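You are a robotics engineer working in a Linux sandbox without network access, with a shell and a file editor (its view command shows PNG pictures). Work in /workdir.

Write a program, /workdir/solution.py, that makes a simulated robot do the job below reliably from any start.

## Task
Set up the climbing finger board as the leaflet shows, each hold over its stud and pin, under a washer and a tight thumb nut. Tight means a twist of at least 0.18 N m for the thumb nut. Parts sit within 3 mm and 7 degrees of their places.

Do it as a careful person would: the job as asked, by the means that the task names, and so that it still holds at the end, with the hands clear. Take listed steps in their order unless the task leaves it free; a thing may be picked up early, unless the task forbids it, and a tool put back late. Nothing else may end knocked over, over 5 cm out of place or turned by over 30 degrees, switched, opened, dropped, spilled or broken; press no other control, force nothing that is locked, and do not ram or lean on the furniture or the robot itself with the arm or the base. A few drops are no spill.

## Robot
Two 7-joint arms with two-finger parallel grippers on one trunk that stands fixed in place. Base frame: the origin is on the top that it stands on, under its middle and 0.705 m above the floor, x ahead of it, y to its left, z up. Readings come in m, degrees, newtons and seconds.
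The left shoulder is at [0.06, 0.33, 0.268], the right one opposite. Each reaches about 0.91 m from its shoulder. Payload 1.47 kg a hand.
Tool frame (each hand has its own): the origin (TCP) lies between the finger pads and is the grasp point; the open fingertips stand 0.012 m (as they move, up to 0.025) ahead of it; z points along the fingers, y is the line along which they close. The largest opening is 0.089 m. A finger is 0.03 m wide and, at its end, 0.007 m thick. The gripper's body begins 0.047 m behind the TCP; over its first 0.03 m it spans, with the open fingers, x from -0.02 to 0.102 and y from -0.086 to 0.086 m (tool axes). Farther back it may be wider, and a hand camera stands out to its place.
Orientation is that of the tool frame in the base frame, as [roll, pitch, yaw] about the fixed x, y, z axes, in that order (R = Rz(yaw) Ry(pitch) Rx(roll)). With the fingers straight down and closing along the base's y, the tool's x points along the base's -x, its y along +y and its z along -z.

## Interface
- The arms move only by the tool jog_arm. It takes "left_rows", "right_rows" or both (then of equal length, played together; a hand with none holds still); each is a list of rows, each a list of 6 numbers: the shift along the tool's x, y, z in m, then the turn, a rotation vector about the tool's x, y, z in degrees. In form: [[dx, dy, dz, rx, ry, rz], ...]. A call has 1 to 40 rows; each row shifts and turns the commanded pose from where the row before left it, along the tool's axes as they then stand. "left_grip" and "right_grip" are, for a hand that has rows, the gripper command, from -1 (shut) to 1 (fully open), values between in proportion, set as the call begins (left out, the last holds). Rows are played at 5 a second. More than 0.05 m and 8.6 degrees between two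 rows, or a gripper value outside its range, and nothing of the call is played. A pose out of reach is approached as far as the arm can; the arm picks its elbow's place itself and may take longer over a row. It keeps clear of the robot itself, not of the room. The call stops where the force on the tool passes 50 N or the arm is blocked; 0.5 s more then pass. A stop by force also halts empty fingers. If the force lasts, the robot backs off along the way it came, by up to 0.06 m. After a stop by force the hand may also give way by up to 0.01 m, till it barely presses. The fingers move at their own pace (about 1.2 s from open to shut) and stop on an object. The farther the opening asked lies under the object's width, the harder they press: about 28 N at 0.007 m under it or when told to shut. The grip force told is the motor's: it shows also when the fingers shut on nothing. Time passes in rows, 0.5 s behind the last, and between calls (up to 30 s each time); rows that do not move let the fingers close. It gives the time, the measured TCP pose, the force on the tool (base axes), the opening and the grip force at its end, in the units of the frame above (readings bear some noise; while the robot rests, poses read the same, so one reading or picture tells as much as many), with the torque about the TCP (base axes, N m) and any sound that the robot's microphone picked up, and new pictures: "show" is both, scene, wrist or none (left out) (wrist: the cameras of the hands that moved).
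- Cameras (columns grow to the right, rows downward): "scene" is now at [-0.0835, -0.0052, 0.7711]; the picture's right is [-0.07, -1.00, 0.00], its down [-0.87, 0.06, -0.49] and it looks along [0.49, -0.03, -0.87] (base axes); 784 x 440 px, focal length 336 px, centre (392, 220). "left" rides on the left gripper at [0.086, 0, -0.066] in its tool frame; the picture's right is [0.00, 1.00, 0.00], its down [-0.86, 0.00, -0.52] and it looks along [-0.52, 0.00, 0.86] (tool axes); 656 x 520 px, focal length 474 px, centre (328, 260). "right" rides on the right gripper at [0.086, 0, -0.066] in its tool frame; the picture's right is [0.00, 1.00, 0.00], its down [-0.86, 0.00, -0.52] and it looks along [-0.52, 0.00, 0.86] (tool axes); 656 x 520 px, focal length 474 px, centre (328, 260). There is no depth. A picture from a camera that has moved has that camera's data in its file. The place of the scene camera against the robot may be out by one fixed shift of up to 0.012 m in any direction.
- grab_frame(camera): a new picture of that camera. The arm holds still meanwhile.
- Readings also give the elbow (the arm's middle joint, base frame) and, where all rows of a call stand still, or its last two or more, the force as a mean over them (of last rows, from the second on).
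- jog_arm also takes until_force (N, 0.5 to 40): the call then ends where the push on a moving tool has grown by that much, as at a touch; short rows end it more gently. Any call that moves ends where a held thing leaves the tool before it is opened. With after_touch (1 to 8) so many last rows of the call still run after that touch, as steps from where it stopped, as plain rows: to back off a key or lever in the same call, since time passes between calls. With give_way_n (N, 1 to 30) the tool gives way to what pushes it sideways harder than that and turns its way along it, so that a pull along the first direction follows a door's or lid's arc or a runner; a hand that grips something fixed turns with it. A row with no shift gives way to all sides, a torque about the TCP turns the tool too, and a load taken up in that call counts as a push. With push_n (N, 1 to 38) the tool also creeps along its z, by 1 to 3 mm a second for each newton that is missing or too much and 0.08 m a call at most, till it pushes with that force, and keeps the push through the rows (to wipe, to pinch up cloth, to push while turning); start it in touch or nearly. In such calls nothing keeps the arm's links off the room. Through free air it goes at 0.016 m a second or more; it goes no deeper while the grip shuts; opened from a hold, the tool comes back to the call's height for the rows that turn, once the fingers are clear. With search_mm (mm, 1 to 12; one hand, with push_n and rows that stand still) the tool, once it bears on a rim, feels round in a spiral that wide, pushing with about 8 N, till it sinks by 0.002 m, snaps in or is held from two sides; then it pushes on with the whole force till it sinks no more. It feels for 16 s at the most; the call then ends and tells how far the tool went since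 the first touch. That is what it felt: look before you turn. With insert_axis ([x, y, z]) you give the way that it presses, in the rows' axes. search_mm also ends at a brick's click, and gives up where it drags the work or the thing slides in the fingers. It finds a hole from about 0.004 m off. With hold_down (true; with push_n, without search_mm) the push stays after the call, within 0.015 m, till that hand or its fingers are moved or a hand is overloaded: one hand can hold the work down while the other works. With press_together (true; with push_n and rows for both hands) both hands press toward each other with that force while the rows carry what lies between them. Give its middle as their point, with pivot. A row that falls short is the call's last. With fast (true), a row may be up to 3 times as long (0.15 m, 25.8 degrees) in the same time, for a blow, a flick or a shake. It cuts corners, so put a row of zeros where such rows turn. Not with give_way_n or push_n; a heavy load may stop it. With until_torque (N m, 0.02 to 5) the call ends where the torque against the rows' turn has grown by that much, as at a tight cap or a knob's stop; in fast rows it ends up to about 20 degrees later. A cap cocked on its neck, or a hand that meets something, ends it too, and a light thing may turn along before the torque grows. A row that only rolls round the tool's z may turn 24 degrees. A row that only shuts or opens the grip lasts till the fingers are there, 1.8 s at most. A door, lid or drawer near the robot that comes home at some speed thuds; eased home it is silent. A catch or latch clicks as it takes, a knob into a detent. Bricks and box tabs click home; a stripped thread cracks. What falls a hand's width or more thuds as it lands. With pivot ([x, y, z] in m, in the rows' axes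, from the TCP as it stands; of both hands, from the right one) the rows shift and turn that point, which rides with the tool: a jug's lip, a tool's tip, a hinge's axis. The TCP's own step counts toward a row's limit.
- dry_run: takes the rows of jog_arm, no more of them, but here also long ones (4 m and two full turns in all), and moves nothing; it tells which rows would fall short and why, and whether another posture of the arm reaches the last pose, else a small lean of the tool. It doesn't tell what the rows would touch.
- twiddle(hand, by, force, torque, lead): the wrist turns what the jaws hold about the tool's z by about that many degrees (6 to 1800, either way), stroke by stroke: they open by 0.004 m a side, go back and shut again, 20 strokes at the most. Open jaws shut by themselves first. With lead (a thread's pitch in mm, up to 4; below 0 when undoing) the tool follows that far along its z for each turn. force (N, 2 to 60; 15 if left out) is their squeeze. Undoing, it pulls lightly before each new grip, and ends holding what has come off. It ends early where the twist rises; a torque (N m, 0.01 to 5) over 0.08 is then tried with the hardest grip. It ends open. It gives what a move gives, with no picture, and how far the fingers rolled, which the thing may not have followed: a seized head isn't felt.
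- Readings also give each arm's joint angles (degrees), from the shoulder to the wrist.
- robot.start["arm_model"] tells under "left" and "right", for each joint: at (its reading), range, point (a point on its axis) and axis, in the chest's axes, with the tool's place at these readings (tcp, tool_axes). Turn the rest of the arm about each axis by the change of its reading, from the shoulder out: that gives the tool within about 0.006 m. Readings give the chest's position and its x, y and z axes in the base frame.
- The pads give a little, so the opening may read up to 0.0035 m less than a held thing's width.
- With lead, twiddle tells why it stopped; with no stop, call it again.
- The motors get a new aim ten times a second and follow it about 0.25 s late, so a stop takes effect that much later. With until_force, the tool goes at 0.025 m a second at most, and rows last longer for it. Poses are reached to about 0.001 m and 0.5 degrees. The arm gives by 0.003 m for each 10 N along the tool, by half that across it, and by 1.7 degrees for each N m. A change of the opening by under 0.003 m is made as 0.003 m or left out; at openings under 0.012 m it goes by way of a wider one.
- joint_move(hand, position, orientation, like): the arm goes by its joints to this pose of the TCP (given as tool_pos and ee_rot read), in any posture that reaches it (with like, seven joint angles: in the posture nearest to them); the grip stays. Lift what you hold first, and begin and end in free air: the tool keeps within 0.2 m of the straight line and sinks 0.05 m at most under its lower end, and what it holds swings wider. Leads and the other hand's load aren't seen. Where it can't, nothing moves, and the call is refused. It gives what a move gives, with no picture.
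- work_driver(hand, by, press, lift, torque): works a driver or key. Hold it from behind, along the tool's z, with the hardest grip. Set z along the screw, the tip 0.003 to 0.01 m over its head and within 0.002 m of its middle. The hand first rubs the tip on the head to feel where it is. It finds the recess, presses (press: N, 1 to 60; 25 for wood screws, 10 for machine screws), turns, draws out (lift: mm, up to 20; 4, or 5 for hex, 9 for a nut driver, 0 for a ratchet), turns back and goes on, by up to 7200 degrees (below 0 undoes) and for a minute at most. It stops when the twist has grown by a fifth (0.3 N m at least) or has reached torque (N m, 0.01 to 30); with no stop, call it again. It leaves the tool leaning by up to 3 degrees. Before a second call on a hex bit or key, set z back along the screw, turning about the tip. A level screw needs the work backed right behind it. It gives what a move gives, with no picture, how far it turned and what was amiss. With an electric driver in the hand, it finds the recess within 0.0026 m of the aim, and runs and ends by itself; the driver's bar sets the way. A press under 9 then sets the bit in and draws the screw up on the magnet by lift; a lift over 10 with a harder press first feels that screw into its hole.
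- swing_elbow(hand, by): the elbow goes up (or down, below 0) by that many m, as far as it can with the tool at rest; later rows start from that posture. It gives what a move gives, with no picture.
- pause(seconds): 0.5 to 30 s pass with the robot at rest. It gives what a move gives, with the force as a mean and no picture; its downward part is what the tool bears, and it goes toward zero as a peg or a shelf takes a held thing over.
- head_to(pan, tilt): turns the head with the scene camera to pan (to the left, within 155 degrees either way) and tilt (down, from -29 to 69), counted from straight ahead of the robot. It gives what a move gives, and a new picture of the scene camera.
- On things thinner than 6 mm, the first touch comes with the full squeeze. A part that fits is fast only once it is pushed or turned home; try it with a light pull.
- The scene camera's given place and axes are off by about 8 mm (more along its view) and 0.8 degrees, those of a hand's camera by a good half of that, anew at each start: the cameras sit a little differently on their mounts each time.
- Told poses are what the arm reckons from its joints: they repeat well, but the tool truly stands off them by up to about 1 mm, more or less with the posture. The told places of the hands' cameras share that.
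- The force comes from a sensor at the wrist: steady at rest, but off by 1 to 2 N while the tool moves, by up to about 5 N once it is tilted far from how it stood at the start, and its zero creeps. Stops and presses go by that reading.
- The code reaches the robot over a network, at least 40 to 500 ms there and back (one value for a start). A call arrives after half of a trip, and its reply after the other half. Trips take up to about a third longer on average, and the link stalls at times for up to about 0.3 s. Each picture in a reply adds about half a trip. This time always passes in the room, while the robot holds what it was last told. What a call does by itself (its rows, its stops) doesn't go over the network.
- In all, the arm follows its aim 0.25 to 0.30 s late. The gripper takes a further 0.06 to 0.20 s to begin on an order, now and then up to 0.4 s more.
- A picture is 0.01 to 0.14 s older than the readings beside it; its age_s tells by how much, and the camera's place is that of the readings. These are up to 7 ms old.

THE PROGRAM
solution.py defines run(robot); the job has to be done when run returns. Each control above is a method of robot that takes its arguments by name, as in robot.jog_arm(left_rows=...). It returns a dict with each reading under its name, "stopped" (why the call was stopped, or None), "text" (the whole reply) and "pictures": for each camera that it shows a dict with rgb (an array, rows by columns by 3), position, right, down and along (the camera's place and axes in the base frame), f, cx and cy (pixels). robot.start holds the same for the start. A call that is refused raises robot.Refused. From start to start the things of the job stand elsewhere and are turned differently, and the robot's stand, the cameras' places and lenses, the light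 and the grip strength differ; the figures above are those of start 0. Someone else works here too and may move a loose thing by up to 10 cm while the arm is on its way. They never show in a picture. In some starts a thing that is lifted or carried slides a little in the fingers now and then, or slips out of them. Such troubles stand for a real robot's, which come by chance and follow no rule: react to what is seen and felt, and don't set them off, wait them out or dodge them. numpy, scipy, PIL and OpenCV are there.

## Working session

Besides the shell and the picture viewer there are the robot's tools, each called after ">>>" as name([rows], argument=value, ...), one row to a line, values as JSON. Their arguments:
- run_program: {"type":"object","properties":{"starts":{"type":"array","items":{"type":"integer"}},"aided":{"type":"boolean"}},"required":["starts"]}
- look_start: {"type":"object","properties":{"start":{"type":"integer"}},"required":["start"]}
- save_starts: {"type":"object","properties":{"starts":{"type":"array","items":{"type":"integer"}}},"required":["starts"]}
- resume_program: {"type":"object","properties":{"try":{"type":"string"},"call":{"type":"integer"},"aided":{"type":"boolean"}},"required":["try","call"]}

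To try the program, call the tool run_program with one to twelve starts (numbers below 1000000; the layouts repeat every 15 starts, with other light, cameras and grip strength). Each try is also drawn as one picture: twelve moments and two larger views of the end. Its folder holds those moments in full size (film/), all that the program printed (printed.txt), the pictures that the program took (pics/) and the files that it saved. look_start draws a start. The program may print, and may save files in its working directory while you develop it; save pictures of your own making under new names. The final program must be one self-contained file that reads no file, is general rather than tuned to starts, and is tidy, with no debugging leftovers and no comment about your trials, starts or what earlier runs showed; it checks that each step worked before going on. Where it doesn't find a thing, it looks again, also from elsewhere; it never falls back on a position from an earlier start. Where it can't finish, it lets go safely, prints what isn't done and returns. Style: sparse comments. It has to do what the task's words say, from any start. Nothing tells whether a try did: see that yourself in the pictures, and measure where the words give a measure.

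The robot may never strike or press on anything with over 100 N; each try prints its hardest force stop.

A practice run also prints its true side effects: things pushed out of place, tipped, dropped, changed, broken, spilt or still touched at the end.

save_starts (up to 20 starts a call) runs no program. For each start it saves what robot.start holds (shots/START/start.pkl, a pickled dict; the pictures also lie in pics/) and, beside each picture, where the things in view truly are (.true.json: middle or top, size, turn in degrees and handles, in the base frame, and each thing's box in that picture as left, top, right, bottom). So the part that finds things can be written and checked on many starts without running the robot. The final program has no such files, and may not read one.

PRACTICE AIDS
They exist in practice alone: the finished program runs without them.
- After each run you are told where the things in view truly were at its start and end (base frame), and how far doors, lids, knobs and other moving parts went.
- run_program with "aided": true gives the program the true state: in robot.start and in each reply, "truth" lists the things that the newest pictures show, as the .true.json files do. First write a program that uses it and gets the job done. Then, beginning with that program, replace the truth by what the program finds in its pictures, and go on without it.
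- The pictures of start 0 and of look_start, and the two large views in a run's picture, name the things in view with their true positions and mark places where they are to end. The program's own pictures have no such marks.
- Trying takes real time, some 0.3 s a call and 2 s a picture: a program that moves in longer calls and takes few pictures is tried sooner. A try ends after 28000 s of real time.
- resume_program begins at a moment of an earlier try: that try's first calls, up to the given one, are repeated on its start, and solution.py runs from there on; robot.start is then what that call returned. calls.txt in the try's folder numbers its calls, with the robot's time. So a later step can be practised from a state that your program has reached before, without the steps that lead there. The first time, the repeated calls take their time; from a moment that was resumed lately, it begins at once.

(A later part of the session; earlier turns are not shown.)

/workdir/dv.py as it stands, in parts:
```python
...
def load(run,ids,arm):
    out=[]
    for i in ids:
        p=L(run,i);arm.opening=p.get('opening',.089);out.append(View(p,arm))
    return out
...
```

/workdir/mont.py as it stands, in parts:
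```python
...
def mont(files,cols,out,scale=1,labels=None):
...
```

>>> run_program(starts=[89,90,91,92,93,94,96,97,98,99,100,101])

```text
start 89: the program ran to its end; ended at 1884 s after 685 calls; force stops 0; side effects: none; picture: runs/034_start89/film.png
truly, at the start (base frame, m): red climbing hold middle [0.25, -0.065, 0.02], turned -23.0 degrees; thick washer middle [0.683, 0.148, 0.018], turned 45.0 degrees; blue climbing hold middle [0.274, -0.301, 0.02], turned 24.0 degrees; thick washer middle [0.724, 0.19, 0.018], turned 45.0 degrees; yellow climbing hold middle [0.166, -0.187, 0.02], turned 45.0 degrees; thick washer middle [0.765, 0.231, 0.018], turned 45.0 degrees; green climbing hold middle [0.356, -0.201, 0.02], turned -131.0 degrees; thick washer middle [0.806, 0.272, 0.018], turned 45.0 degrees; climbing peg middle [0.79, 0.16, 0.035], turned 56.0 degrees; climbing peg middle [0.795, 0.322, 0.044], turned 114.0 degrees; climbing peg middle [0.532, 0.252, 0.044], turned -47.0 degrees; thumb nut middle [0.728, 0.375, 0.017], turned -148.0 degrees; thumb nut middle [0.492, 0.314, 0.017], turned -26.0 degrees; thumb nut middle [0.538, 0.344, 0.017], turned 59.0 degrees; thumb nut middle [0.649, 0.494, 0.01], turned -103.0 degrees; finger board leaflet middle [0.239, 0.27, 0.133], turned 45.0 degrees
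truly, at the end (base frame, m): red climbing hold middle [0.294, 0.056, 0.037], turned 45.0 degrees; thick washer middle [0.3, 0.05, 0.05], turned 31.0 degrees; blue climbing hold middle [0.451, 0.207, 0.037], turned 135.0 degrees; thick washer middle [0.455, 0.212, 0.05], turned 28.0 degrees; yellow climbing hold middle [0.383, -0.021, 0.037], turned -45.0 degrees; thick washer middle [0.377, -0.026, 0.05], turned 32.0 degrees; green climbing hold middle [0.533, 0.134, 0.037], turned -135.0 degrees; thick washer middle [0.53, 0.138, 0.05], turned 34.0 degrees; dark finger rung middle [0.36, 0.149, 0.036], turned -135.0 degrees; pale finger rung middle [0.397, 0.112, 0.033], turned -135.0 degrees; climbing peg middle [0.5, 0.066, 0.041], turned 41.0 degrees; climbing peg middle [0.444, 0.009, 0.041], turned 99.0 degrees; climbing peg middle [0.439, 0.07, 0.041], turned -62.0 degrees; thumb nut middle [0.53, 0.138, 0.06], turned -149.0 degrees; thumb nut middle [0.301, 0.05, 0.06], turned -35.0 degrees; thumb nut middle [0.456, 0.212, 0.06], turned -3.0 degrees
truly, parts that move: coffee mill crank turns from 0 (shut) to 360 (open) degrees: 0 at the start, 0 to 0 on the way, 0 at the end; coffee mill drawer slides from 0 (shut) to 75 (open) mm: 0 at the start, 0 to 0 on the way, 0 at the end

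start 90: the program ran to its end; ended at 2029 s after 878 calls; force stops 0; side effects: none; picture: runs/034_start90/film.png
truly, at the start (base frame, m): red climbing hold middle [0.221, -0.08, 0.02], turned 178.0 degrees; thick washer middle [0.683, 0.148, 0.018], turned 45.0 degrees; thick washer middle [0.724, 0.19, 0.018], turned 45.0 degrees; yellow climbing hold middle [0.138, -0.207, 0.02], turned 46.0 degrees; thick washer middle [0.765, 0.231, 0.018], turned 45.0 degrees; thick washer middle [0.806, 0.272, 0.018], turned 45.0 degrees; dark finger rung middle [0.096, -0.132, 0.019], turned 45.0 degrees; pale finger rung middle [0.062, -0.091, 0.016], turned 46.0 degrees; climbing peg middle [0.562, 0.38, 0.044], turned -5.0 degrees; climbing peg middle [0.44, 0.291, 0.013], turned -49.0 degrees; climbing peg middle [0.588, 0.21, 0.044], turned 156.0 degrees; thumb nut middle [0.626, 0.443, 0.017], turned -30.0 degrees; thumb nut middle [0.581, 0.479, 0.01], turned -57.0 degrees; thumb nut middle [0.859, 0.284, 0.011], turned -118.0 degrees; thumb nut middle [0.647, 0.227, 0.017], turned -175.0 degrees; finger board leaflet middle [0.239, 0.27, 0.133], turned 45.0 degrees
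truly, at the end (base frame, m): red climbing hold middle [0.287, 0.054, 0.037], turned 47.0 degrees; blue climbing hold middle [0.44, 0.208, 0.037], turned 136.0 degrees; thick washer middle [0.444, 0.214, 0.05], turned 57.0 degrees; yellow climbing hold middle [0.378, -0.02, 0.037], turned -43.0 degrees; thick washer middle [0.372, -0.026, 0.05], turned 57.0 degrees; green climbing hold middle [0.525, 0.138, 0.037], turned -134.0 degrees; thick washer middle [0.521, 0.141, 0.05], turned 60.0 degrees; dark finger rung middle [0.345, 0.143, 0.036], turned 46.0 degrees; pale finger rung middle [0.388, 0.113, 0.033], turned 46.0 degrees; climbing peg middle [0.431, 0.071, 0.041], turned 9.0 degrees; climbing peg middle [0.492, 0.068, 0.041], turned -108.0 degrees; climbing peg middle [0.437, 0.01, 0.041], turned 168.0 degrees; thumb nut middle [0.445, 0.214, 0.06], turned -34.0 degrees; thumb nut middle [0.294, 0.048, 0.06], turned -64.0 degrees; thumb nut middle [0.521, 0.141, 0.06], turned -124.0 degrees; thumb nut middle [0.372, -0.026, 0.06], turned 176.0 degrees
truly, parts that move: coffee mill crank turns from 0 (shut) to 360 (open) degrees: 0 at the start, 0 to 0 on the way, 0 at the end
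Stopped: the dark rung does not come free. Not done: dark rung.

start 91: the program ran to its end; ended at 1846 s after 662 calls; force stops 0; side effects: none; picture: runs/034_start91/film.png
truly, at the start (base frame, m): red climbing hold middle [0.253, -0.106, 0.02], turned 53.0 degrees; thick washer middle [0.683, 0.148, 0.018], turned 45.0 degrees; blue climbing hold middle [0.226, -0.298, 0.02], turned 107.0 degrees; thick washer middle [0.724, 0.19, 0.018], turned 45.0 degrees; yellow climbing hold middle [0.166, -0.187, 0.02], turned 45.0 degrees; thick washer middle [0.765, 0.231, 0.018], turned 45.0 degrees; green climbing hold middle [0.352, -0.242, 0.02], turned 53.0 degrees; thick washer middle [0.806, 0.272, 0.018], turned 45.0 degrees; dark finger rung middle [0.175, -0.069, 0.019], turned 45.0 degrees; pale finger rung middle [0.129, -0.015, 0.016], turned 70.0 degrees; climbing peg middle [0.58, 0.279, 0.044], turned -154.0 degrees; climbing peg middle [0.696, 0.491, 0.012], turned -44.0 degrees; climbing peg middle [0.764, 0.288, 0.044], turned -80.0 degrees; thumb nut middle [0.659, 0.313, 0.017], turned -41.0 degrees; thumb nut middle [0.513, 0.337, 0.017], turned 165.0 degrees; thumb nut middle [0.672, 0.236, 0.017], turned 160.0 degrees
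truly, at the end (base frame, m): red climbing hold middle [0.293, 0.056, 0.037], turned 45.0 degrees; blue climbing hold middle [0.449, 0.207, 0.037], turned 135.0 degrees; thick washer middle [0.454, 0.212, 0.05], turned 30.0 degrees; yellow climbing hold middle [0.38, -0.021, 0.037], turned -45.0 degrees; thick washer middle [0.375, -0.027, 0.05], turned 61.0 degrees; green climbing hold middle [0.531, 0.134, 0.037], turned -135.0 degrees; thick washer middle [0.528, 0.137, 0.05], turned 28.0 degrees; dark finger rung middle [0.358, 0.149, 0.036], turned -135.0 degrees; pale finger rung middle [0.395, 0.112, 0.033], turned 45.0 degrees; climbing peg middle [0.437, 0.07, 0.041], turned -169.0 degrees; climbing peg middle [0.498, 0.066, 0.041], turned 79.0 degrees; climbing peg middle [0.441, 0.009, 0.041], turned -95.0 degrees; thumb nut middle [0.454, 0.212, 0.06], turned -90.0 degrees; thumb nut middle [0.299, 0.05, 0.06], turned 147.0 degrees; thumb nut middle [0.375, -0.027, 0.06], turned 142.0 degrees; thumb nut middle [0.528, 0.137, 0.06], turned -5.0 degrees

start 92: the program ran to its end; ended at 1668 s after 675 calls; force stops 0; side effects: none; picture: runs/034_start92/film.png
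truly, at the start (base frame, m): red climbing hold middle [0.255, -0.083, 0.02], turned 33.0 degrees; thick washer middle [0.683, 0.148, 0.018], turned 45.0 degrees; blue climbing hold middle [0.232, -0.325, 0.02], turned 156.0 degrees; thick washer middle [0.724, 0.19, 0.018], turned 45.0 degrees; yellow climbing hold middle [0.166, -0.187, 0.02], turned 45.0 degrees; thick washer middle [0.765, 0.231, 0.018], turned 45.0 degrees; green climbing hold middle [0.389, -0.209, 0.02], turned -116.0 degrees; thick washer middle [0.806, 0.272, 0.018], turned 45.0 degrees; dark finger rung middle [0.175, -0.069, 0.019], turned 45.0 degrees; pale finger rung middle [0.072, -0.16, 0.016], turned 34.0 degrees; climbing peg middle [0.703, 0.383, 0.044], turned -1.0 degrees; climbing peg middle [0.527, 0.351, 0.044], turned 106.0 degrees; climbing peg middle [0.617, 0.303, 0.044], turned -17.0 degrees; thumb nut middle [0.829, 0.221, 0.013], turned -112.0 degrees; thumb nut middle [0.777, 0.161, 0.01], turned 95.0 degrees; thumb nut middle [0.552, 0.245, 0.017], turned -142.0 degrees
truly, at the end (base frame, m): red climbing hold middle [0.292, 0.054, 0.037], turned 45.0 degrees; thick washer middle [0.299, 0.048, 0.05], turned 32.0 degrees; blue climbing hold middle [0.448, 0.205, 0.037], turned 135.0 degrees; thick washer middle [0.453, 0.21, 0.05], turned 60.0 degrees; yellow climbing hold middle [0.382, -0.023, 0.037], turned -45.0 degrees; green climbing hold middle [0.531, 0.132, 0.037], turned -135.0 degrees; thick washer middle [0.528, 0.137, 0.05], turned 57.0 degrees; dark finger rung middle [0.358, 0.147, 0.036], turned 45.0 degrees; pale finger rung middle [0.395, 0.11, 0.033], turned 46.0 degrees; climbing peg middle [0.499, 0.065, 0.041], turned 16.0 degrees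; climbing peg middle [0.438, 0.068, 0.041], turned 124.0 degrees; climbing peg middle [0.443, 0.007, 0.041], turned -3.0 degrees; thumb nut middle [0.528, 0.136, 0.06], turned -99.0 degrees; thumb nut middle [0.376, -0.028, 0.06], turned 87.0 degrees; thumb nut middle [0.299, 0.048, 0.06], turned -148.0 degrees; thumb nut middle [0.453, 0.21, 0.06], turned -32.0 degrees

start 93: the program ran to its end; ended at 1654 s after 671 calls; force stops 0; side effects: none; picture: runs/034_start93/film.png
truly, at the start (base frame, m): red climbing hold middle [0.253, -0.106, 0.02], turned 53.0 degrees; thick washer middle [0.683, 0.148, 0.018], turned 45.0 degrees; blue climbing hold middle [0.278, -0.263, 0.02], turned 132.0 degrees; thick washer middle [0.724, 0.19, 0.018], turned 45.0 degrees; yellow climbing hold middle [0.166, -0.187, 0.02], turned 45.0 degrees; thick washer middle [0.765, 0.231, 0.018], turned 45.0 degrees; green climbing hold middle [0.413, -0.196, 0.019], turned 8.0 degrees; thick washer middle [0.806, 0.272, 0.018], turned 45.0 degrees; dark finger rung middle [0.175, -0.069, 0.019], turned 45.0 degrees; pale finger rung middle [0.092, -0.071, 0.016], turned 45.0 degrees; climbing peg middle [0.509, 0.297, 0.044], turned 129.0 degrees; climbing peg middle [0.786, 0.321, 0.044], turned 144.0 degrees; climbing peg middle [0.657, 0.346, 0.044], turned -132.0 degrees; thumb nut middle [0.658, 0.108, 0.01], turned -78.0 degrees; thumb nut middle [0.63, 0.187, 0.017], turned 108.0 degrees; thumb nut middle [0.583, 0.247, 0.017], turned 169.0 degrees
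truly, at the end (base frame, m): red climbing hold middle [0.292, 0.056, 0.037], turned 45.0 degrees; blue climbing hold middle [0.449, 0.206, 0.037], turned 135.0 degrees; thick washer middle [0.453, 0.211, 0.05], turned 57.0 degrees; yellow climbing hold middle [0.38, -0.022, 0.037], turned -45.0 degrees; thick washer middle [0.375, -0.027, 0.05], turned 58.0 degrees; green climbing hold middle [0.532, 0.133, 0.037], turned -135.0 degrees; thick washer middle [0.528, 0.136, 0.05], turned 59.0 degrees; dark finger rung middle [0.358, 0.148, 0.036], turned 45.0 degrees; pale finger rung middle [0.394, 0.111, 0.033], turned 45.0 degrees; climbing peg middle [0.437, 0.069, 0.041], turned 116.0 degrees; climbing peg middle [0.497, 0.065, 0.041], turned 161.0 degrees; climbing peg middle [0.441, 0.008, 0.041], turned -118.0 degrees; thumb nut middle [0.527, 0.137, 0.06], turned -94.0 degrees; thumb nut middle [0.375, -0.027, 0.06], turned 82.0 degrees; thumb nut middle [0.453, 0.211, 0.06], turned 143.0 degrees; thumb nut middle [0.298, 0.049, 0.06], turned 31.0 degrees
truly, parts that move: coffee mill drawer slides from 0 (shut) to 75 (open) mm: 0 at the start, 0 to 0 on the way, 0 at the end; coffee mill crank turns from 0 (shut) to 360 (open) degrees: 0 at the start, 0 to 0 on the way, 0 at the end

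start 94: the program ran to its end; ended at 1740 s after 710 calls; force stops 0; side effects: none; picture: runs/034_start94/film.png
truly, at the start (base frame, m): red climbing hold middle [0.253, -0.106, 0.02], turned 53.0 degrees; thick washer middle [0.683, 0.148, 0.018], turned 45.0 degrees; blue climbing hold middle [0.239, -0.344, 0.02], turned 77.0 degrees; thick washer middle [0.724, 0.19, 0.018], turned 45.0 degrees; yellow climbing hold middle [0.166, -0.187, 0.02], turned 45.0 degrees; thick washer middle [0.765, 0.231, 0.018], turned 45.0 degrees; green climbing hold middle [0.319, -0.218, 0.02], turned -162.0 degrees; thick washer middle [0.806, 0.272, 0.018], turned 45.0 degrees; dark finger rung middle [0.175, -0.069, 0.019], turned 45.0 degrees; pale finger rung middle [0.262, -0.272, 0.016], turned 135.0 degrees; climbing peg middle [0.61, 0.274, 0.044], turned 11.0 degrees; climbing peg middle [0.701, 0.284, 0.044], turned 174.0 degrees; climbing peg middle [0.493, 0.33, 0.044], turned 44.0 degrees; thumb nut middle [0.798, 0.168, 0.014], turned -137.0 degrees; thumb nut middle [0.756, 0.143, 0.01], turned 69.0 degrees; thumb nut middle [0.605, 0.457, 0.017], turned 140.0 degrees
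truly, at the end (base frame, m): red climbing hold middle [0.293, 0.056, 0.037], turned 45.0 degrees; blue climbing hold middle [0.45, 0.206, 0.037], turned 135.0 degrees; thick washer middle [0.455, 0.212, 0.05], turned 58.0 degrees; yellow climbing hold middle [0.381, -0.022, 0.037], turned -45.0 degrees; thick washer middle [0.375, -0.026, 0.05], turned 59.0 degrees; green climbing hold middle [0.532, 0.134, 0.037], turned -135.0 degrees; thick washer middle [0.529, 0.137, 0.05], turned 61.0 degrees; dark finger rung middle [0.359, 0.149, 0.036], turned 45.0 degrees; pale finger rung middle [0.396, 0.112, 0.033], turned -135.0 degrees; climbing peg middle [0.442, 0.009, 0.041], turned -7.0 degrees; climbing peg middle [0.499, 0.065, 0.041], turned 159.0 degrees; climbing peg middle [0.438, 0.069, 0.041], turned 26.0 degrees; thumb nut middle [0.529, 0.137, 0.06], turned -92.0 degrees; thumb nut middle [0.376, -0.027, 0.06], turned 61.0 degrees; thumb nut middle [0.3, 0.05, 0.06], turned 122.0 degrees; thumb nut middle [0.455, 0.211, 0.06], turned -64.0 degrees
truly, parts that move: coffee mill crank turns from 0 (shut) to 360 (open) degrees: 0 at the start, 0 to 0 on the way, 0 at the end; coffee mill drawer slides from 0 (shut) to 75 (open) mm: 0 at the start, 0 to 0 on the way, 0 at the end

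start 96: the program ran to its end; ended at 1649 s after 755 calls; force stops 0; side effects: fb nut2 on the floor; picture: runs/034_start96/film.png
truly, at the start (base frame, m): red climbing hold middle [0.212, -0.029, 0.02], turned 150.0 degrees; thick washer middle [0.683, 0.148, 0.018], turned 45.0 degrees; blue climbing hold middle [0.333, -0.246, 0.02], turned 114.0 degrees; thick washer middle [0.724, 0.19, 0.018], turned 45.0 degrees; yellow climbing hold middle [0.166, -0.187, 0.02], turned 45.0 degrees; thick washer middle [0.765, 0.231, 0.018], turned 45.0 degrees; thick washer middle [0.806, 0.272, 0.018], turned 45.0 degrees; pale finger rung middle [0.092, -0.071, 0.016], turned 45.0 degrees; climbing peg middle [0.585, 0.327, 0.044], turned -147.0 degrees; climbing peg middle [0.783, 0.308, 0.044], turned 168.0 degrees; climbing peg middle [0.641, 0.446, 0.044], turned 75.0 degrees; thumb nut middle [0.611, 0.266, 0.017], turned 11.0 degrees; thumb nut middle [0.559, 0.238, 0.017], turned -33.0 degrees; thumb nut middle [0.791, 0.183, 0.013], turned -125.0 degrees; thumb nut middle [0.712, 0.346, 0.017], turned -175.0 degrees; finger board leaflet middle [0.239, 0.27, 0.133], turned 45.0 degrees
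truly, at the end (base frame, m): red climbing hold middle [0.293, 0.057, 0.037], turned 45.0 degrees; blue climbing hold middle [0.45, 0.206, 0.037], turned 135.0 degrees; yellow climbing hold middle [0.381, -0.021, 0.037], turned -45.0 degrees; green climbing hold middle [0.532, 0.134, 0.037], turned -135.0 degrees; dark finger rung middle [0.359, 0.149, 0.036], turned -135.0 degrees; pale finger rung middle [0.396, 0.112, 0.033], turned -135.0 degrees; climbing peg middle [0.585, 0.327, 0.044], turned -147.0 degrees; climbing peg middle [0.783, 0.309, 0.044], turned 168.0 degrees; climbing peg middle [0.641, 0.446, 0.044], turned 75.0 degrees; thumb nut middle [0.299, 0.05, 0.06], turned -35.0 degrees; thumb nut middle [0.375, -0.027, 0.06], turned 175.0 degrees; coffee dripper middle [0.616, 0.767, 0.159], turned -55.0 degrees; finger board leaflet middle [0.239, 0.27, 0.133], turned 45.0 degrees; coffee pad middle [0.654, 0.654, 0.018], turned 135.0 degrees
truly, parts that move: coffee mill drawer slides from 0 (shut) to 75 (open) mm: 0 at the start, 0 to 0 on the way, 0 at the end; coffee mill crank turns from 0 (shut) to 360 (open) degrees: 0 at the start, 0 to 0 on the way, 0 at the end
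Stopped: a thumb nut is nowhere to be seen. Not done: thumb nut, peg, peg, peg.

start 97: the program ran to its end; ended at 1882 s after 745 calls; force stops 0; side effects: none; picture: runs/034_start97/film.png
truly, at the start (base frame, m): red climbing hold middle [0.279, -0.082, 0.02], turned 113.0 degrees; thick washer middle [0.683, 0.148, 0.018], turned 45.0 degrees; blue climbing hold middle [0.281, -0.265, 0.02], turned -63.0 degrees; thick washer middle [0.724, 0.19, 0.018], turned 45.0 degrees; yellow climbing hold middle [0.166, -0.187, 0.02], turned 45.0 degrees; thick washer middle [0.765, 0.231, 0.018], turned 45.0 degrees; green climbing hold middle [0.389, -0.211, 0.02], turned -170.0 degrees; thick washer middle [0.806, 0.272, 0.018], turned 45.0 degrees; dark finger rung middle [0.062, -0.186, 0.017], turned 66.0 degrees; pale finger rung middle [0.145, -0.069, 0.016], turned -125.0 degrees; climbing peg middle [0.574, 0.518, 0.012], turned 47.0 degrees; climbing peg middle [0.593, 0.398, 0.044], turned 30.0 degrees; climbing peg middle [0.589, 0.313, 0.044], turned 112.0 degrees; thumb nut middle [0.822, 0.214, 0.013], turned 68.0 degrees; thumb nut middle [0.488, 0.331, 0.017], turned 17.0 degrees; thumb nut middle [0.719, 0.419, 0.013], turned 62.0 degrees
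truly, at the end (base frame, m): red climbing hold middle [0.293, 0.059, 0.037], turned 44.0 degrees; blue climbing hold middle [0.45, 0.208, 0.037], turned 134.0 degrees; thick washer middle [0.456, 0.212, 0.05], turned 56.0 degrees; yellow climbing hold middle [0.381, -0.019, 0.037], turned -46.0 degrees; thick washer middle [0.375, -0.026, 0.05], turned 28.0 degrees; green climbing hold middle [0.533, 0.134, 0.037], turned -135.0 degrees; thick washer middle [0.529, 0.138, 0.05], turned 58.0 degrees; dark finger rung middle [0.36, 0.15, 0.036], turned -135.0 degrees; pale finger rung middle [0.396, 0.113, 0.033], turned -136.0 degrees; climbing peg middle [0.5, 0.065, 0.041], turned -79.0 degrees; climbing peg middle [0.442, 0.01, 0.041], turned 14.0 degrees; climbing peg middle [0.438, 0.071, 0.041], turned 99.0 degrees; thumb nut middle [0.529, 0.138, 0.06], turned 85.0 degrees; thumb nut middle [0.3, 0.052, 0.06], turned -4.0 degrees; thumb nut middle [0.375, -0.025, 0.06], turned 54.0 degrees; thumb nut middle [0.456, 0.212, 0.06], turned 148.0 degrees
truly, parts that move: coffee mill crank turns from 0 (shut) to 360 (open) degrees: 0 at the start, 0 to 0 on the way, 0 at the end

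start 98: the program ran to its end; ended at 1913 s after 716 calls; force stops 0; side effects: none; picture: runs/034_start98/film.png
truly, at the start (base frame, m): red climbing hold middle [0.253, -0.106, 0.02], turned 53.0 degrees; thick washer middle [0.683, 0.148, 0.018], turned 45.0 degrees; blue climbing hold middle [0.228, -0.236, 0.02], turned -56.0 degrees; thick washer middle [0.724, 0.19, 0.018], turned 45.0 degrees; yellow climbing hold middle [0.166, -0.187, 0.02], turned 45.0 degrees; thick washer middle [0.765, 0.231, 0.018], turned 45.0 degrees; green climbing hold middle [0.377, -0.212, 0.02], turned -150.0 degrees; thick washer middle [0.806, 0.272, 0.018], turned 45.0 degrees; dark finger rung middle [0.175, -0.069, 0.019], turned 45.0 degrees; pale finger rung middle [0.081, -0.136, 0.016], turned 171.0 degrees; climbing peg middle [0.753, 0.432, 0.012], turned -44.0 degrees; climbing peg middle [0.652, 0.335, 0.044], turned 17.0 degrees; climbing peg middle [0.599, 0.155, 0.034], turned -60.0 degrees; thumb nut middle [0.615, 0.492, 0.017], turned -116.0 degrees; thumb nut middle [0.71, 0.097, 0.01], turned -33.0 degrees; thumb nut middle [0.625, 0.291, 0.017], turned -75.0 degrees
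truly, at the end (base frame, m): red climbing hold middle [0.293, 0.055, 0.037], turned 45.0 degrees; blue climbing hold middle [0.45, 0.206, 0.037], turned 135.0 degrees; thick washer middle [0.455, 0.211, 0.05], turned 28.0 degrees; yellow climbing hold middle [0.382, -0.021, 0.037], turned -44.0 degrees; thick washer middle [0.376, -0.028, 0.05], turned 29.0 degrees; green climbing hold middle [0.533, 0.133, 0.037], turned -135.0 degrees; thick washer middle [0.529, 0.138, 0.05], turned 60.0 degrees; dark finger rung middle [0.359, 0.148, 0.036], turned 45.0 degrees; pale finger rung middle [0.397, 0.112, 0.033], turned 45.0 degrees; climbing peg middle [0.5, 0.065, 0.041], turned -61.0 degrees; climbing peg middle [0.439, 0.069, 0.041], turned 3.0 degrees; climbing peg middle [0.443, 0.008, 0.041], turned -16.0 degrees; thumb nut middle [0.455, 0.211, 0.06], turned -121.0 degrees; thumb nut middle [0.529, 0.137, 0.06], turned -32.0 degrees; thumb nut middle [0.377, -0.027, 0.06], turned -93.0 degrees; thumb nut middle [0.3, 0.049, 0.06], turned -51.0 degrees
truly, parts that move: coffee mill drawer slides from 0 (shut) to 75 (open) mm: 0 at the start, 0 to 0 on the way, 0 at the end; coffee mill crank turns from 0 (shut) to 360 (open) degrees: 0 at the start, 0 to 0 on the way, 0 at the end

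start 99: the program ran to its end; ended at 1724 s after 703 calls; force stops 0; side effects: none; picture: runs/034_start99/film.png
truly, at the start (base frame, m): red climbing hold middle [0.231, -0.107, 0.02], turned -141.0 degrees; thick washer middle [0.683, 0.148, 0.018], turned 45.0 degrees; thick washer middle [0.724, 0.19, 0.018], turned 45.0 degrees; yellow climbing hold middle [0.166, -0.187, 0.02], turned 45.0 degrees; thick washer middle [0.765, 0.231, 0.018], turned 45.0 degrees; green climbing hold middle [0.307, -0.194, 0.02], turned 62.0 degrees; thick washer middle [0.806, 0.272, 0.018], turned 45.0 degrees; dark finger rung middle [0.131, -0.136, 0.019], turned -136.0 degrees; pale finger rung middle [0.092, -0.071, 0.016], turned 45.0 degrees; climbing peg middle [0.568, 0.388, 0.044], turned -76.0 degrees; climbing peg middle [0.463, 0.284, 0.035], turned 0.0 degrees; climbing peg middle [0.632, 0.3, 0.044], turned -107.0 degrees; thumb nut middle [0.771, 0.367, 0.013], turned 119.0 degrees; thumb nut middle [0.516, 0.346, 0.017], turned 166.0 degrees; thumb nut middle [0.619, 0.436, 0.017], turned 57.0 degrees; thumb nut middle [0.704, 0.325, 0.017], turned 104.0 degrees
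truly, at the end (base frame, m): red climbing hold middle [0.294, 0.056, 0.037], turned 45.0 degrees; blue climbing hold middle [0.45, 0.207, 0.037], turned 135.0 degrees; thick washer middle [0.454, 0.211, 0.05], turned 58.0 degrees; yellow climbing hold middle [0.382, -0.022, 0.037], turned -45.0 degrees; green climbing hold middle [0.533, 0.133, 0.037], turned -135.0 degrees; thick washer middle [0.528, 0.137, 0.05], turned 59.0 degrees; dark finger rung middle [0.359, 0.148, 0.036], turned -135.0 degrees; pale finger rung middle [0.396, 0.111, 0.033], turned 46.0 degrees; climbing peg middle [0.439, 0.069, 0.041], turned -91.0 degrees; climbing peg middle [0.443, 0.009, 0.041], turned -125.0 degrees; climbing peg middle [0.5, 0.065, 0.041], turned -92.0 degrees; thumb nut middle [0.529, 0.137, 0.06], turned 86.0 degrees; thumb nut middle [0.3, 0.049, 0.06], turned 95.0 degrees; thumb nut middle [0.454, 0.211, 0.06], turned 54.0 degrees; thumb nut middle [0.376, -0.027, 0.06], turned 86.0 degrees; coffee dripper middle [0.616, 0.767, 0.159], turned -55.0 degrees
truly, parts that move: coffee mill crank turns from 0 (shut) to 360 (open) degrees: 0 at the start, 0 to 0 on the way, 0 at the end; coffee mill drawer slides from 0 (shut) to 75 (open) mm: 0 at the start, 0 to 0 on the way, 0 at the end

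start 100: the program ran to its end; ended at 1714 s after 653 calls; force stops 0; side effects: none; picture: runs/034_start100/film.png
truly, at the start (base frame, m): red climbing hold middle [0.231, -0.04, 0.02], turned -55.0 degrees; thick washer middle [0.694, 0.14, 0.018], turned 45.0 degrees; blue climbing hold middle [0.035, -0.171, 0.017], turned 149.0 degrees; thick washer middle [0.735, 0.182, 0.018], turned 45.0 degrees; yellow climbing hold middle [0.166, -0.187, 0.02], turned 45.0 degrees; thick washer middle [0.776, 0.223, 0.018], turned 45.0 degrees; green climbing hold middle [0.373, -0.2, 0.02], turned -152.0 degrees; thick washer middle [0.817, 0.264, 0.018], turned 45.0 degrees; dark finger rung middle [0.27, -0.249, 0.019], turned -30.0 degrees; pale finger rung middle [0.182, -0.278, 0.016], turned -128.0 degrees; climbing peg middle [0.634, 0.387, 0.044], turned -85.0 degrees; climbing peg middle [0.573, 0.389, 0.044], turned 41.0 degrees; climbing peg middle [0.766, 0.355, 0.044], turned 144.0 degrees; thumb nut middle [0.637, 0.471, 0.017], turned 25.0 degrees; thumb nut middle [0.612, 0.257, 0.017], turned 153.0 degrees; thumb nut middle [0.502, 0.304, 0.017], turned 69.0 degrees
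truly, at the end (base frame, m): red climbing hold middle [0.293, 0.057, 0.037], turned 44.0 degrees; thick washer middle [0.299, 0.05, 0.05], turned 30.0 degrees; blue climbing hold middle [0.451, 0.206, 0.037], turned 135.0 degrees; thick washer middle [0.455, 0.21, 0.05], turned 56.0 degrees; yellow climbing hold middle [0.381, -0.021, 0.037], turned -45.0 degrees; thick washer middle [0.374, -0.027, 0.05], turned 26.0 degrees; green climbing hold middle [0.533, 0.133, 0.037], turned -135.0 degrees; thick washer middle [0.529, 0.136, 0.05], turned 59.0 degrees; dark finger rung middle [0.359, 0.149, 0.036], turned 44.0 degrees; pale finger rung middle [0.395, 0.112, 0.033], turned 44.0 degrees; climbing peg middle [0.441, 0.008, 0.041], turned -100.0 degrees; climbing peg middle [0.438, 0.069, 0.041], turned 27.0 degrees; climbing peg middle [0.499, 0.064, 0.041], turned 130.0 degrees; thumb nut middle [0.375, -0.027, 0.06], turned 29.0 degrees; thumb nut middle [0.455, 0.211, 0.06], turned 144.0 degrees; thumb nut middle [0.299, 0.05, 0.06], turned 63.0 degrees

start 101: the program ran to its end; ended at 2077 s after 680 calls; force stops 0; side effects: none; picture: runs/034_start101/film.png
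truly, at the start (base frame, m): red climbing hold middle [0.235, -0.106, 0.02], turned 103.0 degrees; thick washer middle [0.683, 0.148, 0.018], turned 45.0 degrees; thick washer middle [0.724, 0.19, 0.018], turned 45.0 degrees; yellow climbing hold middle [0.166, -0.187, 0.02], turned 45.0 degrees; thick washer middle [0.765, 0.231, 0.018], turned 45.0 degrees; thick washer middle [0.806, 0.272, 0.018], turned 45.0 degrees; dark finger rung middle [0.126, -0.045, 0.019], turned 146.0 degrees; pale finger rung middle [0.074, -0.143, 0.016], turned -109.0 degrees; climbing peg middle [0.578, 0.455, 0.044], turned -28.0 degrees; climbing peg middle [0.632, 0.365, 0.044], turned -104.0 degrees; climbing peg middle [0.505, 0.281, 0.044], turned 4.0 degrees; thumb nut middle [0.682, 0.302, 0.017], turned 93.0 degrees; thumb nut middle [0.631, 0.156, 0.017], turned 128.0 degrees; thumb nut middle [0.711, 0.364, 0.017], turned -18.0 degrees; thumb nut middle [0.824, 0.196, 0.008], turned 94.0 degrees; finger board leaflet middle [0.239, 0.27, 0.133], turned 45.0 degrees
truly, at the end (base frame, m): red climbing hold middle [0.294, 0.057, 0.037], turned 45.0 degrees; blue climbing hold middle [0.451, 0.207, 0.037], turned 135.0 degrees; thick washer middle [0.455, 0.212, 0.05], turned 32.0 degrees; yellow climbing hold middle [0.382, -0.021, 0.037], turned -45.0 degrees; thick washer middle [0.377, -0.027, 0.05], turned 25.0 degrees; green climbing hold middle [0.533, 0.134, 0.037], turned -135.0 degrees; thick washer middle [0.53, 0.138, 0.05], turned 55.0 degrees; dark finger rung middle [0.36, 0.149, 0.036], turned -135.0 degrees; pale finger rung middle [0.397, 0.112, 0.033], turned -135.0 degrees; climbing peg middle [0.443, 0.009, 0.041], turned -44.0 degrees; climbing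 peg middle [0.5, 0.065, 0.041], turned -119.0 degrees; climbing peg middle [0.439, 0.07, 0.041], turned -10.0 degrees; thumb nut middle [0.456, 0.211, 0.06], turned 74.0 degrees; thumb nut middle [0.301, 0.05, 0.06], turned 92.0 degrees; thumb nut middle [0.377, -0.027, 0.06], turned -34.0 degrees; thumb nut middle [0.53, 0.137, 0.06], turned 86.0 degrees
truly, parts that move: coffee mill drawer slides from 0 (shut) to 75 (open) mm: 0 at the start, 0 to 0 on the way, 0 at the end; coffee mill crank turns from 0 (shut) to 360 (open) degrees: 0 at the start, 0 to 0 on the way, 0 at the end
```

View /workdir/runs/034_start90/film.png

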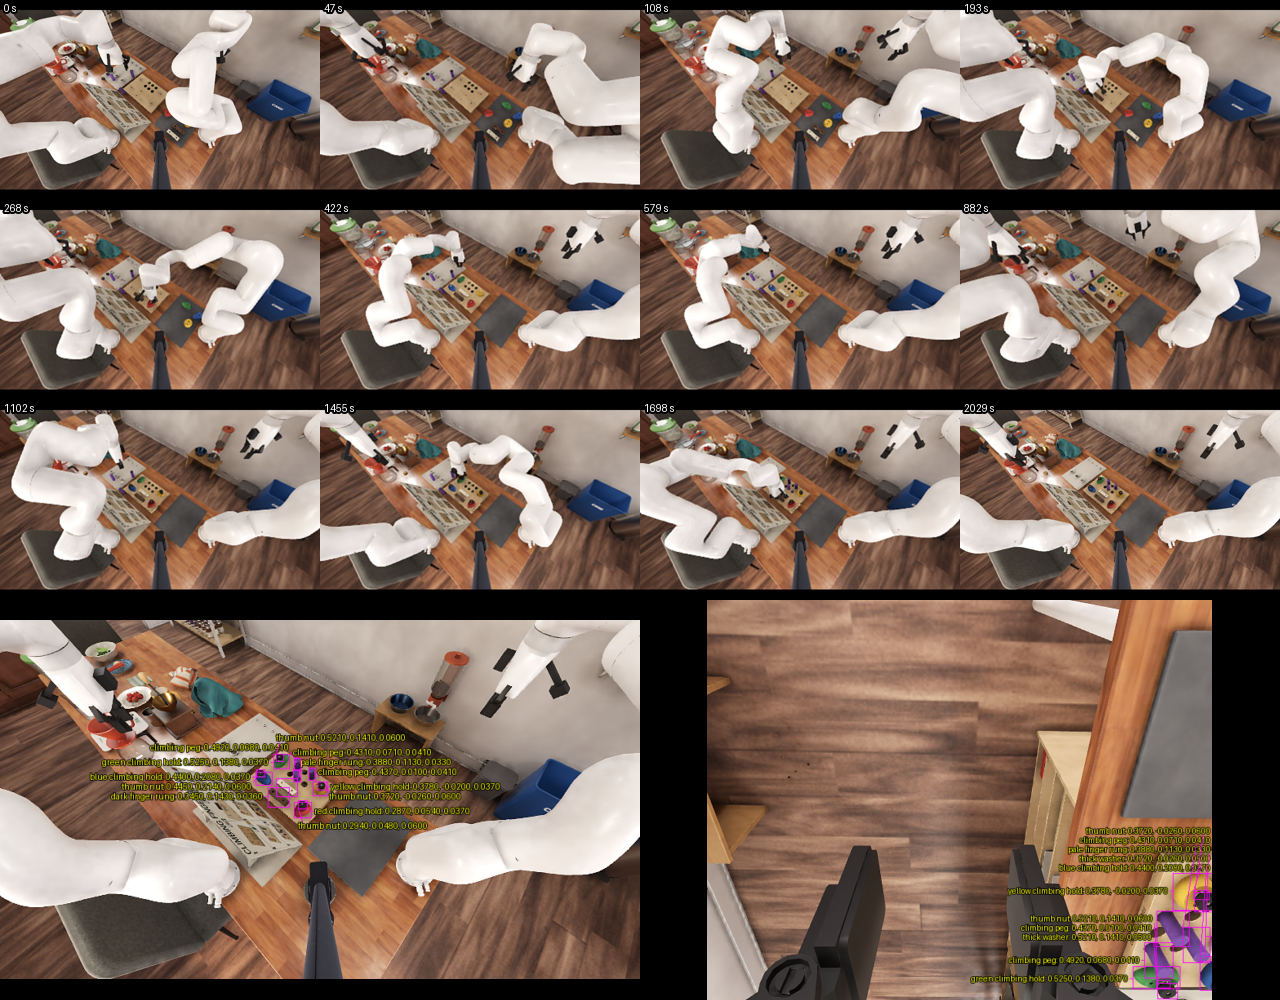

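```bash
cd /workdir; ls runs/034_start90 runs/034_start90/pics | head -20; ls runs/034_start90/pics | wc -l; head -5 runs/034_start90/calls.txt | cut -c1-300; grep -n -iE "left the tool|thud|changed by" runs/034_start90/calls.txt | cut -c1-200 | head -40
```

```text
runs/034_start90:
calls.txt
film
film.png
pics
printed.txt
solution.py

runs/034_start90/pics:
000_left.json
000_left.png
000_right.json
000_right.png
000_scene.json
000_scene.png
006_right.json
006_right.png
008_right.json
008_right.png
011_right.json
390
1 1.1 s jog_arm
2 2.1 s jog_arm
3 4.6 s jog_arm
4 6.5 s jog_arm
5 6.7 s grab_frame
```

```bash
cd /workdir; ls runs/034_start90/pics/*.png | sed 's/.*\///; s/.png//' | tr '\n' ' '; echo; sed -n '86,135p' runs/034_start90/calls.txt | tr '\n' ';'; cat mont.py
```

```text
000_left 000_right 000_scene 006_right 008_right 011_right 013_right 016_right 018_right 021_right 024_right 027_right 031_right 036_right 039_right 041_right 043_right 046_right 048_right 052_left 054_left 057_left 059_left 063_left 066_left 094_left 097_left 099_left 101_left 104_left 107_left 112_right 115_right 124_right 132_right 134_right 141_right 144_right 154_right 162_right 164_right 167_right 169_right 177_right 185_right 188_right 195_right 198_right 207_right 214_right 216_right 220_right 222_right 230_right 237_right 239_right 243_right 245_right 254_right 261_right 263_right 267_left 275_left 292_left 304_left 307_left 309_left 313_left 322_left 339_left 349_left 352_left 354_left 357_left 365_left 384_left 389_left 393_left 395_left 399_left 407_left 423_left 427_left 430_left 432_left 436_left 438_left 446_left 453_left 454_left 458_right 471_right 473_right 477_left 479_left 486_left 493_left 494_left 499_right 509_right 511_right 515_left 517_left 527_left 533_left 534_left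 539_right 549_right 551_right 556_left 564_left 583_left 591_left 593_left 596_right 606_right 608_right 613_left 615_left 623_left 629_left 631_left 634_left 636_left 653_left 660_left 662_left 666_left 668_left 678_left 685_left 687_left 690_left 692_left 694_left 696_left 698_left 700_left 702_left 705_left 717_left 719_left 721_left 724_left 726_left 738_left 740_left 742_left 744_left 746_left 758_left 760_left 762_left 764_left 766_left 779_left 781_left 783_left 786_left 788_left 800_left 802_left 804_left 806_left 808_left 820_left 822_left 824_left 826_left 828_left 840_left 842_left 844_left 846_left 848_left 860_left 862_left 864_left 866_left 868_left 880_left 882_left 884_left 887_left 889_left 901_left 903_left 905_left 908_left 910_left 922_left 924_left 926_left 928_left 930_left 
86 129.3 s jog_arm;87 129.5 s grab_frame;88 131.7 s joint_move;89 133.6 s joint_move;90 133.8 s grab_frame;91 148.4 s jog_arm;92 152.9 s joint_move;93 155.3 s joint_move;94 155.5 s grab_frame;95 158.7 s jog_arm;96 158.9 s grab_frame;97 161.6 s jog_arm;98 163.1 s jog_arm;99 165.4 s jog_arm;100 166.9 s jog_arm;101 168.9 s joint_move;102 170.9 s joint_move;103 174.0 s jog_arm;104 174.1 s grab_frame;105 175.9 s jog_arm;106 176.9 s jog_arm;107 178.2 s jog_arm;108 181.3 s jog_arm;109 182.7 s jog_arm;110 184.6 s jog_arm;111 184.8 s grab_frame;112 186.0 s jog_arm;113 186.2 s grab_frame;114 192.7 s jog_arm;115 196.6 s joint_move;116 198.1 s joint_move;117 199.5 s joint_move;118 200.7 s joint_move;119 200.9 s grab_frame;120 204.6 s jog_arm;121 204.8 s grab_frame;122 207.0 s jog_arm;123 208.5 s jog_arm;124 210.4 s jog_arm;125 211.9 s jog_arm;126 213.3 s joint_move;127 214.9 s joint_move;128 216.9 s joint_move;129 219.6 s jog_arm;130 219.7 s grab_frame;131 221.2 s jog_arm;132 222.3 s jog_arm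;133 223.6 s jog_arm;134 226.7 s jog_arm;135 228.0 s jog_arm;import sys,cv2,numpy as np
def mont(files,cols,out,scale=1,labels=None):
    ims=[cv2.imread(f) if isinstance(f,str) else f for f in files]
    ims=[cv2.resize(i,None,fx=scale,fy=scale,interpolation=cv2.INTER_AREA if scale<1 else cv2.INTER_CUBIC) for i in ims]
    h=max(i.shape[0] for i in ims);w=max(i.shape[1] for i in ims)
    rows=(len(ims)+cols-1)//cols
    M=np.zeros((rows*h,cols*w,3),np.uint8)
    for k,i in enumerate(ims):
        i=i.copy()
        if labels: cv2.putText(i,str(labels[k]),(4,16),0,0.55,(0,255,255),2)
        M[k//cols*h:k//cols*h+i.shape[0],k%cols*w:k%cols*w+i.shape[1]]=i
    cv2.imwrite(out,M)
if __name__=='__main__':
    mont(sys.argv[4:],int(sys.argv[2]),sys.argv[1],float(sys.argv[3]),[f.split('/')[-1][:-4] for f in sys.argv[4:]])
```

```bash
cd /workdir/runs/034_start90/pics; python ../../../mont.py /workdir/v/a.png 3 0.75 104_left.png 112_right.png 124_right.png 132_right.png 134_right.png 154_right.png 162_right.png 164_right.png 687_left.png;  ls *.png | sed 's/.png//' | wc -l
```

```text
195
```

View /workdir/v/a.png

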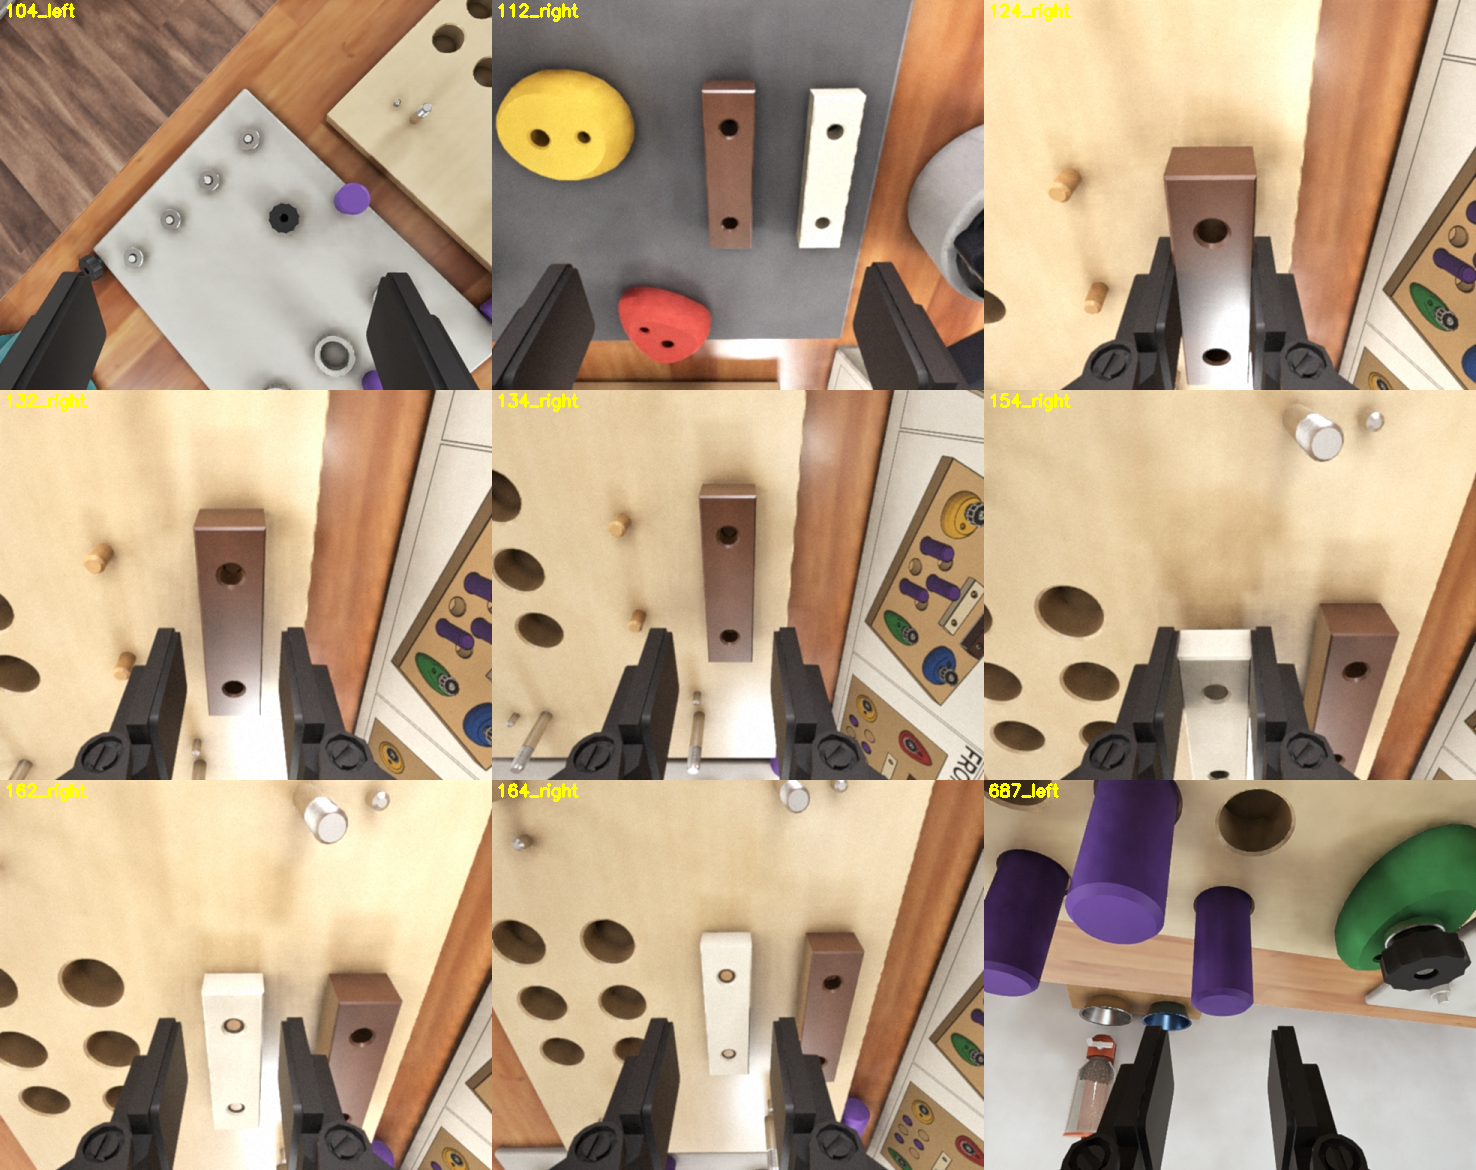

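```bash
cd /workdir; cat > m90.py <<'E'
import json,glob,cv2,numpy as np,sys
from mont import mont
run=sys.argv[1];lo,hi=int(sys.argv[2]),int(sys.argv[3]);ims=[];lab=[]
c=np.array([.36,.145,.046]);ax=np.array([1,1,0])/2**.5;ay=np.array([-1,1,0])/2**.5
for f in sorted(glob.glob(f'runs/{run}/pics/*_*.png')):
    n=int(f.split('/')[-1][:3])
    if not lo<=n<=hi or 'scene' in f: continue
    j=json.load(open(f[:-4]+'.json'))
    if not ims and n==lo: print(j)
    g=lambda *k:np.array(next(j[x] for x in k if x in j))
    p,r,d,a=g('position'),g('right'),g('down'),g('along','looks_along')
    u,v=np.meshgrid(np.arange(-.09,.09,.00075),np.arange(.035,-.075,-.00075))
    P=c+u[...,None]*ax+v[...,None]*ay-p
    z=P@a;x=(j['cx']+j['f']*(P@r)/z).astype(np.float32);y=(j['cy']+j['f']*(P@d)/z).astype(np.float32)
    if ((x>0)&(x<656)&(y>0)&(y<440)&(z>0)).mean()<.6: continue
    ims.append(cv2.remap(cv2.imread(f),x,y,cv2.INTER_LINEAR));lab.append(n)
mont(ims[:48],6,'v/a.png',1,lab)
print(lab)
E
cat runs/034_start90/pics/164_right.json; python m90.py 034_start90 160 730
```

```text
{"position": [0.3077, 0.0217, 0.179], "right": [-0.7078, 0.7064, 0.0032], "down": [0.5825, 0.5809, 0.5686], "along": [0.3997, 0.4043, -0.8226], "f": 474.1, "cx": 328.0, "cy": 260.0, "age_s": 0.019}[164, 666, 690, 692, 694, 696, 698, 700, 702, 705, 717, 719, 721, 724, 726]
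```

```bash
cd /workdir; sed -i 's/mean()<.6/mean()<.22/' m90.py; python m90.py 034_start90 160 730
```

```text
[162, 164, 177, 185, 188, 207, 214, 216, 230, 239, 292, 304, 307, 309, 339, 352, 354, 395, 446, 453, 454, 458, 471, 473, 486, 493, 494, 499, 509, 511, 606, 608, 623, 629, 631, 666, 668, 690, 692, 694, 696, 698, 700, 702, 705, 717, 719, 721, 724, 726]
```

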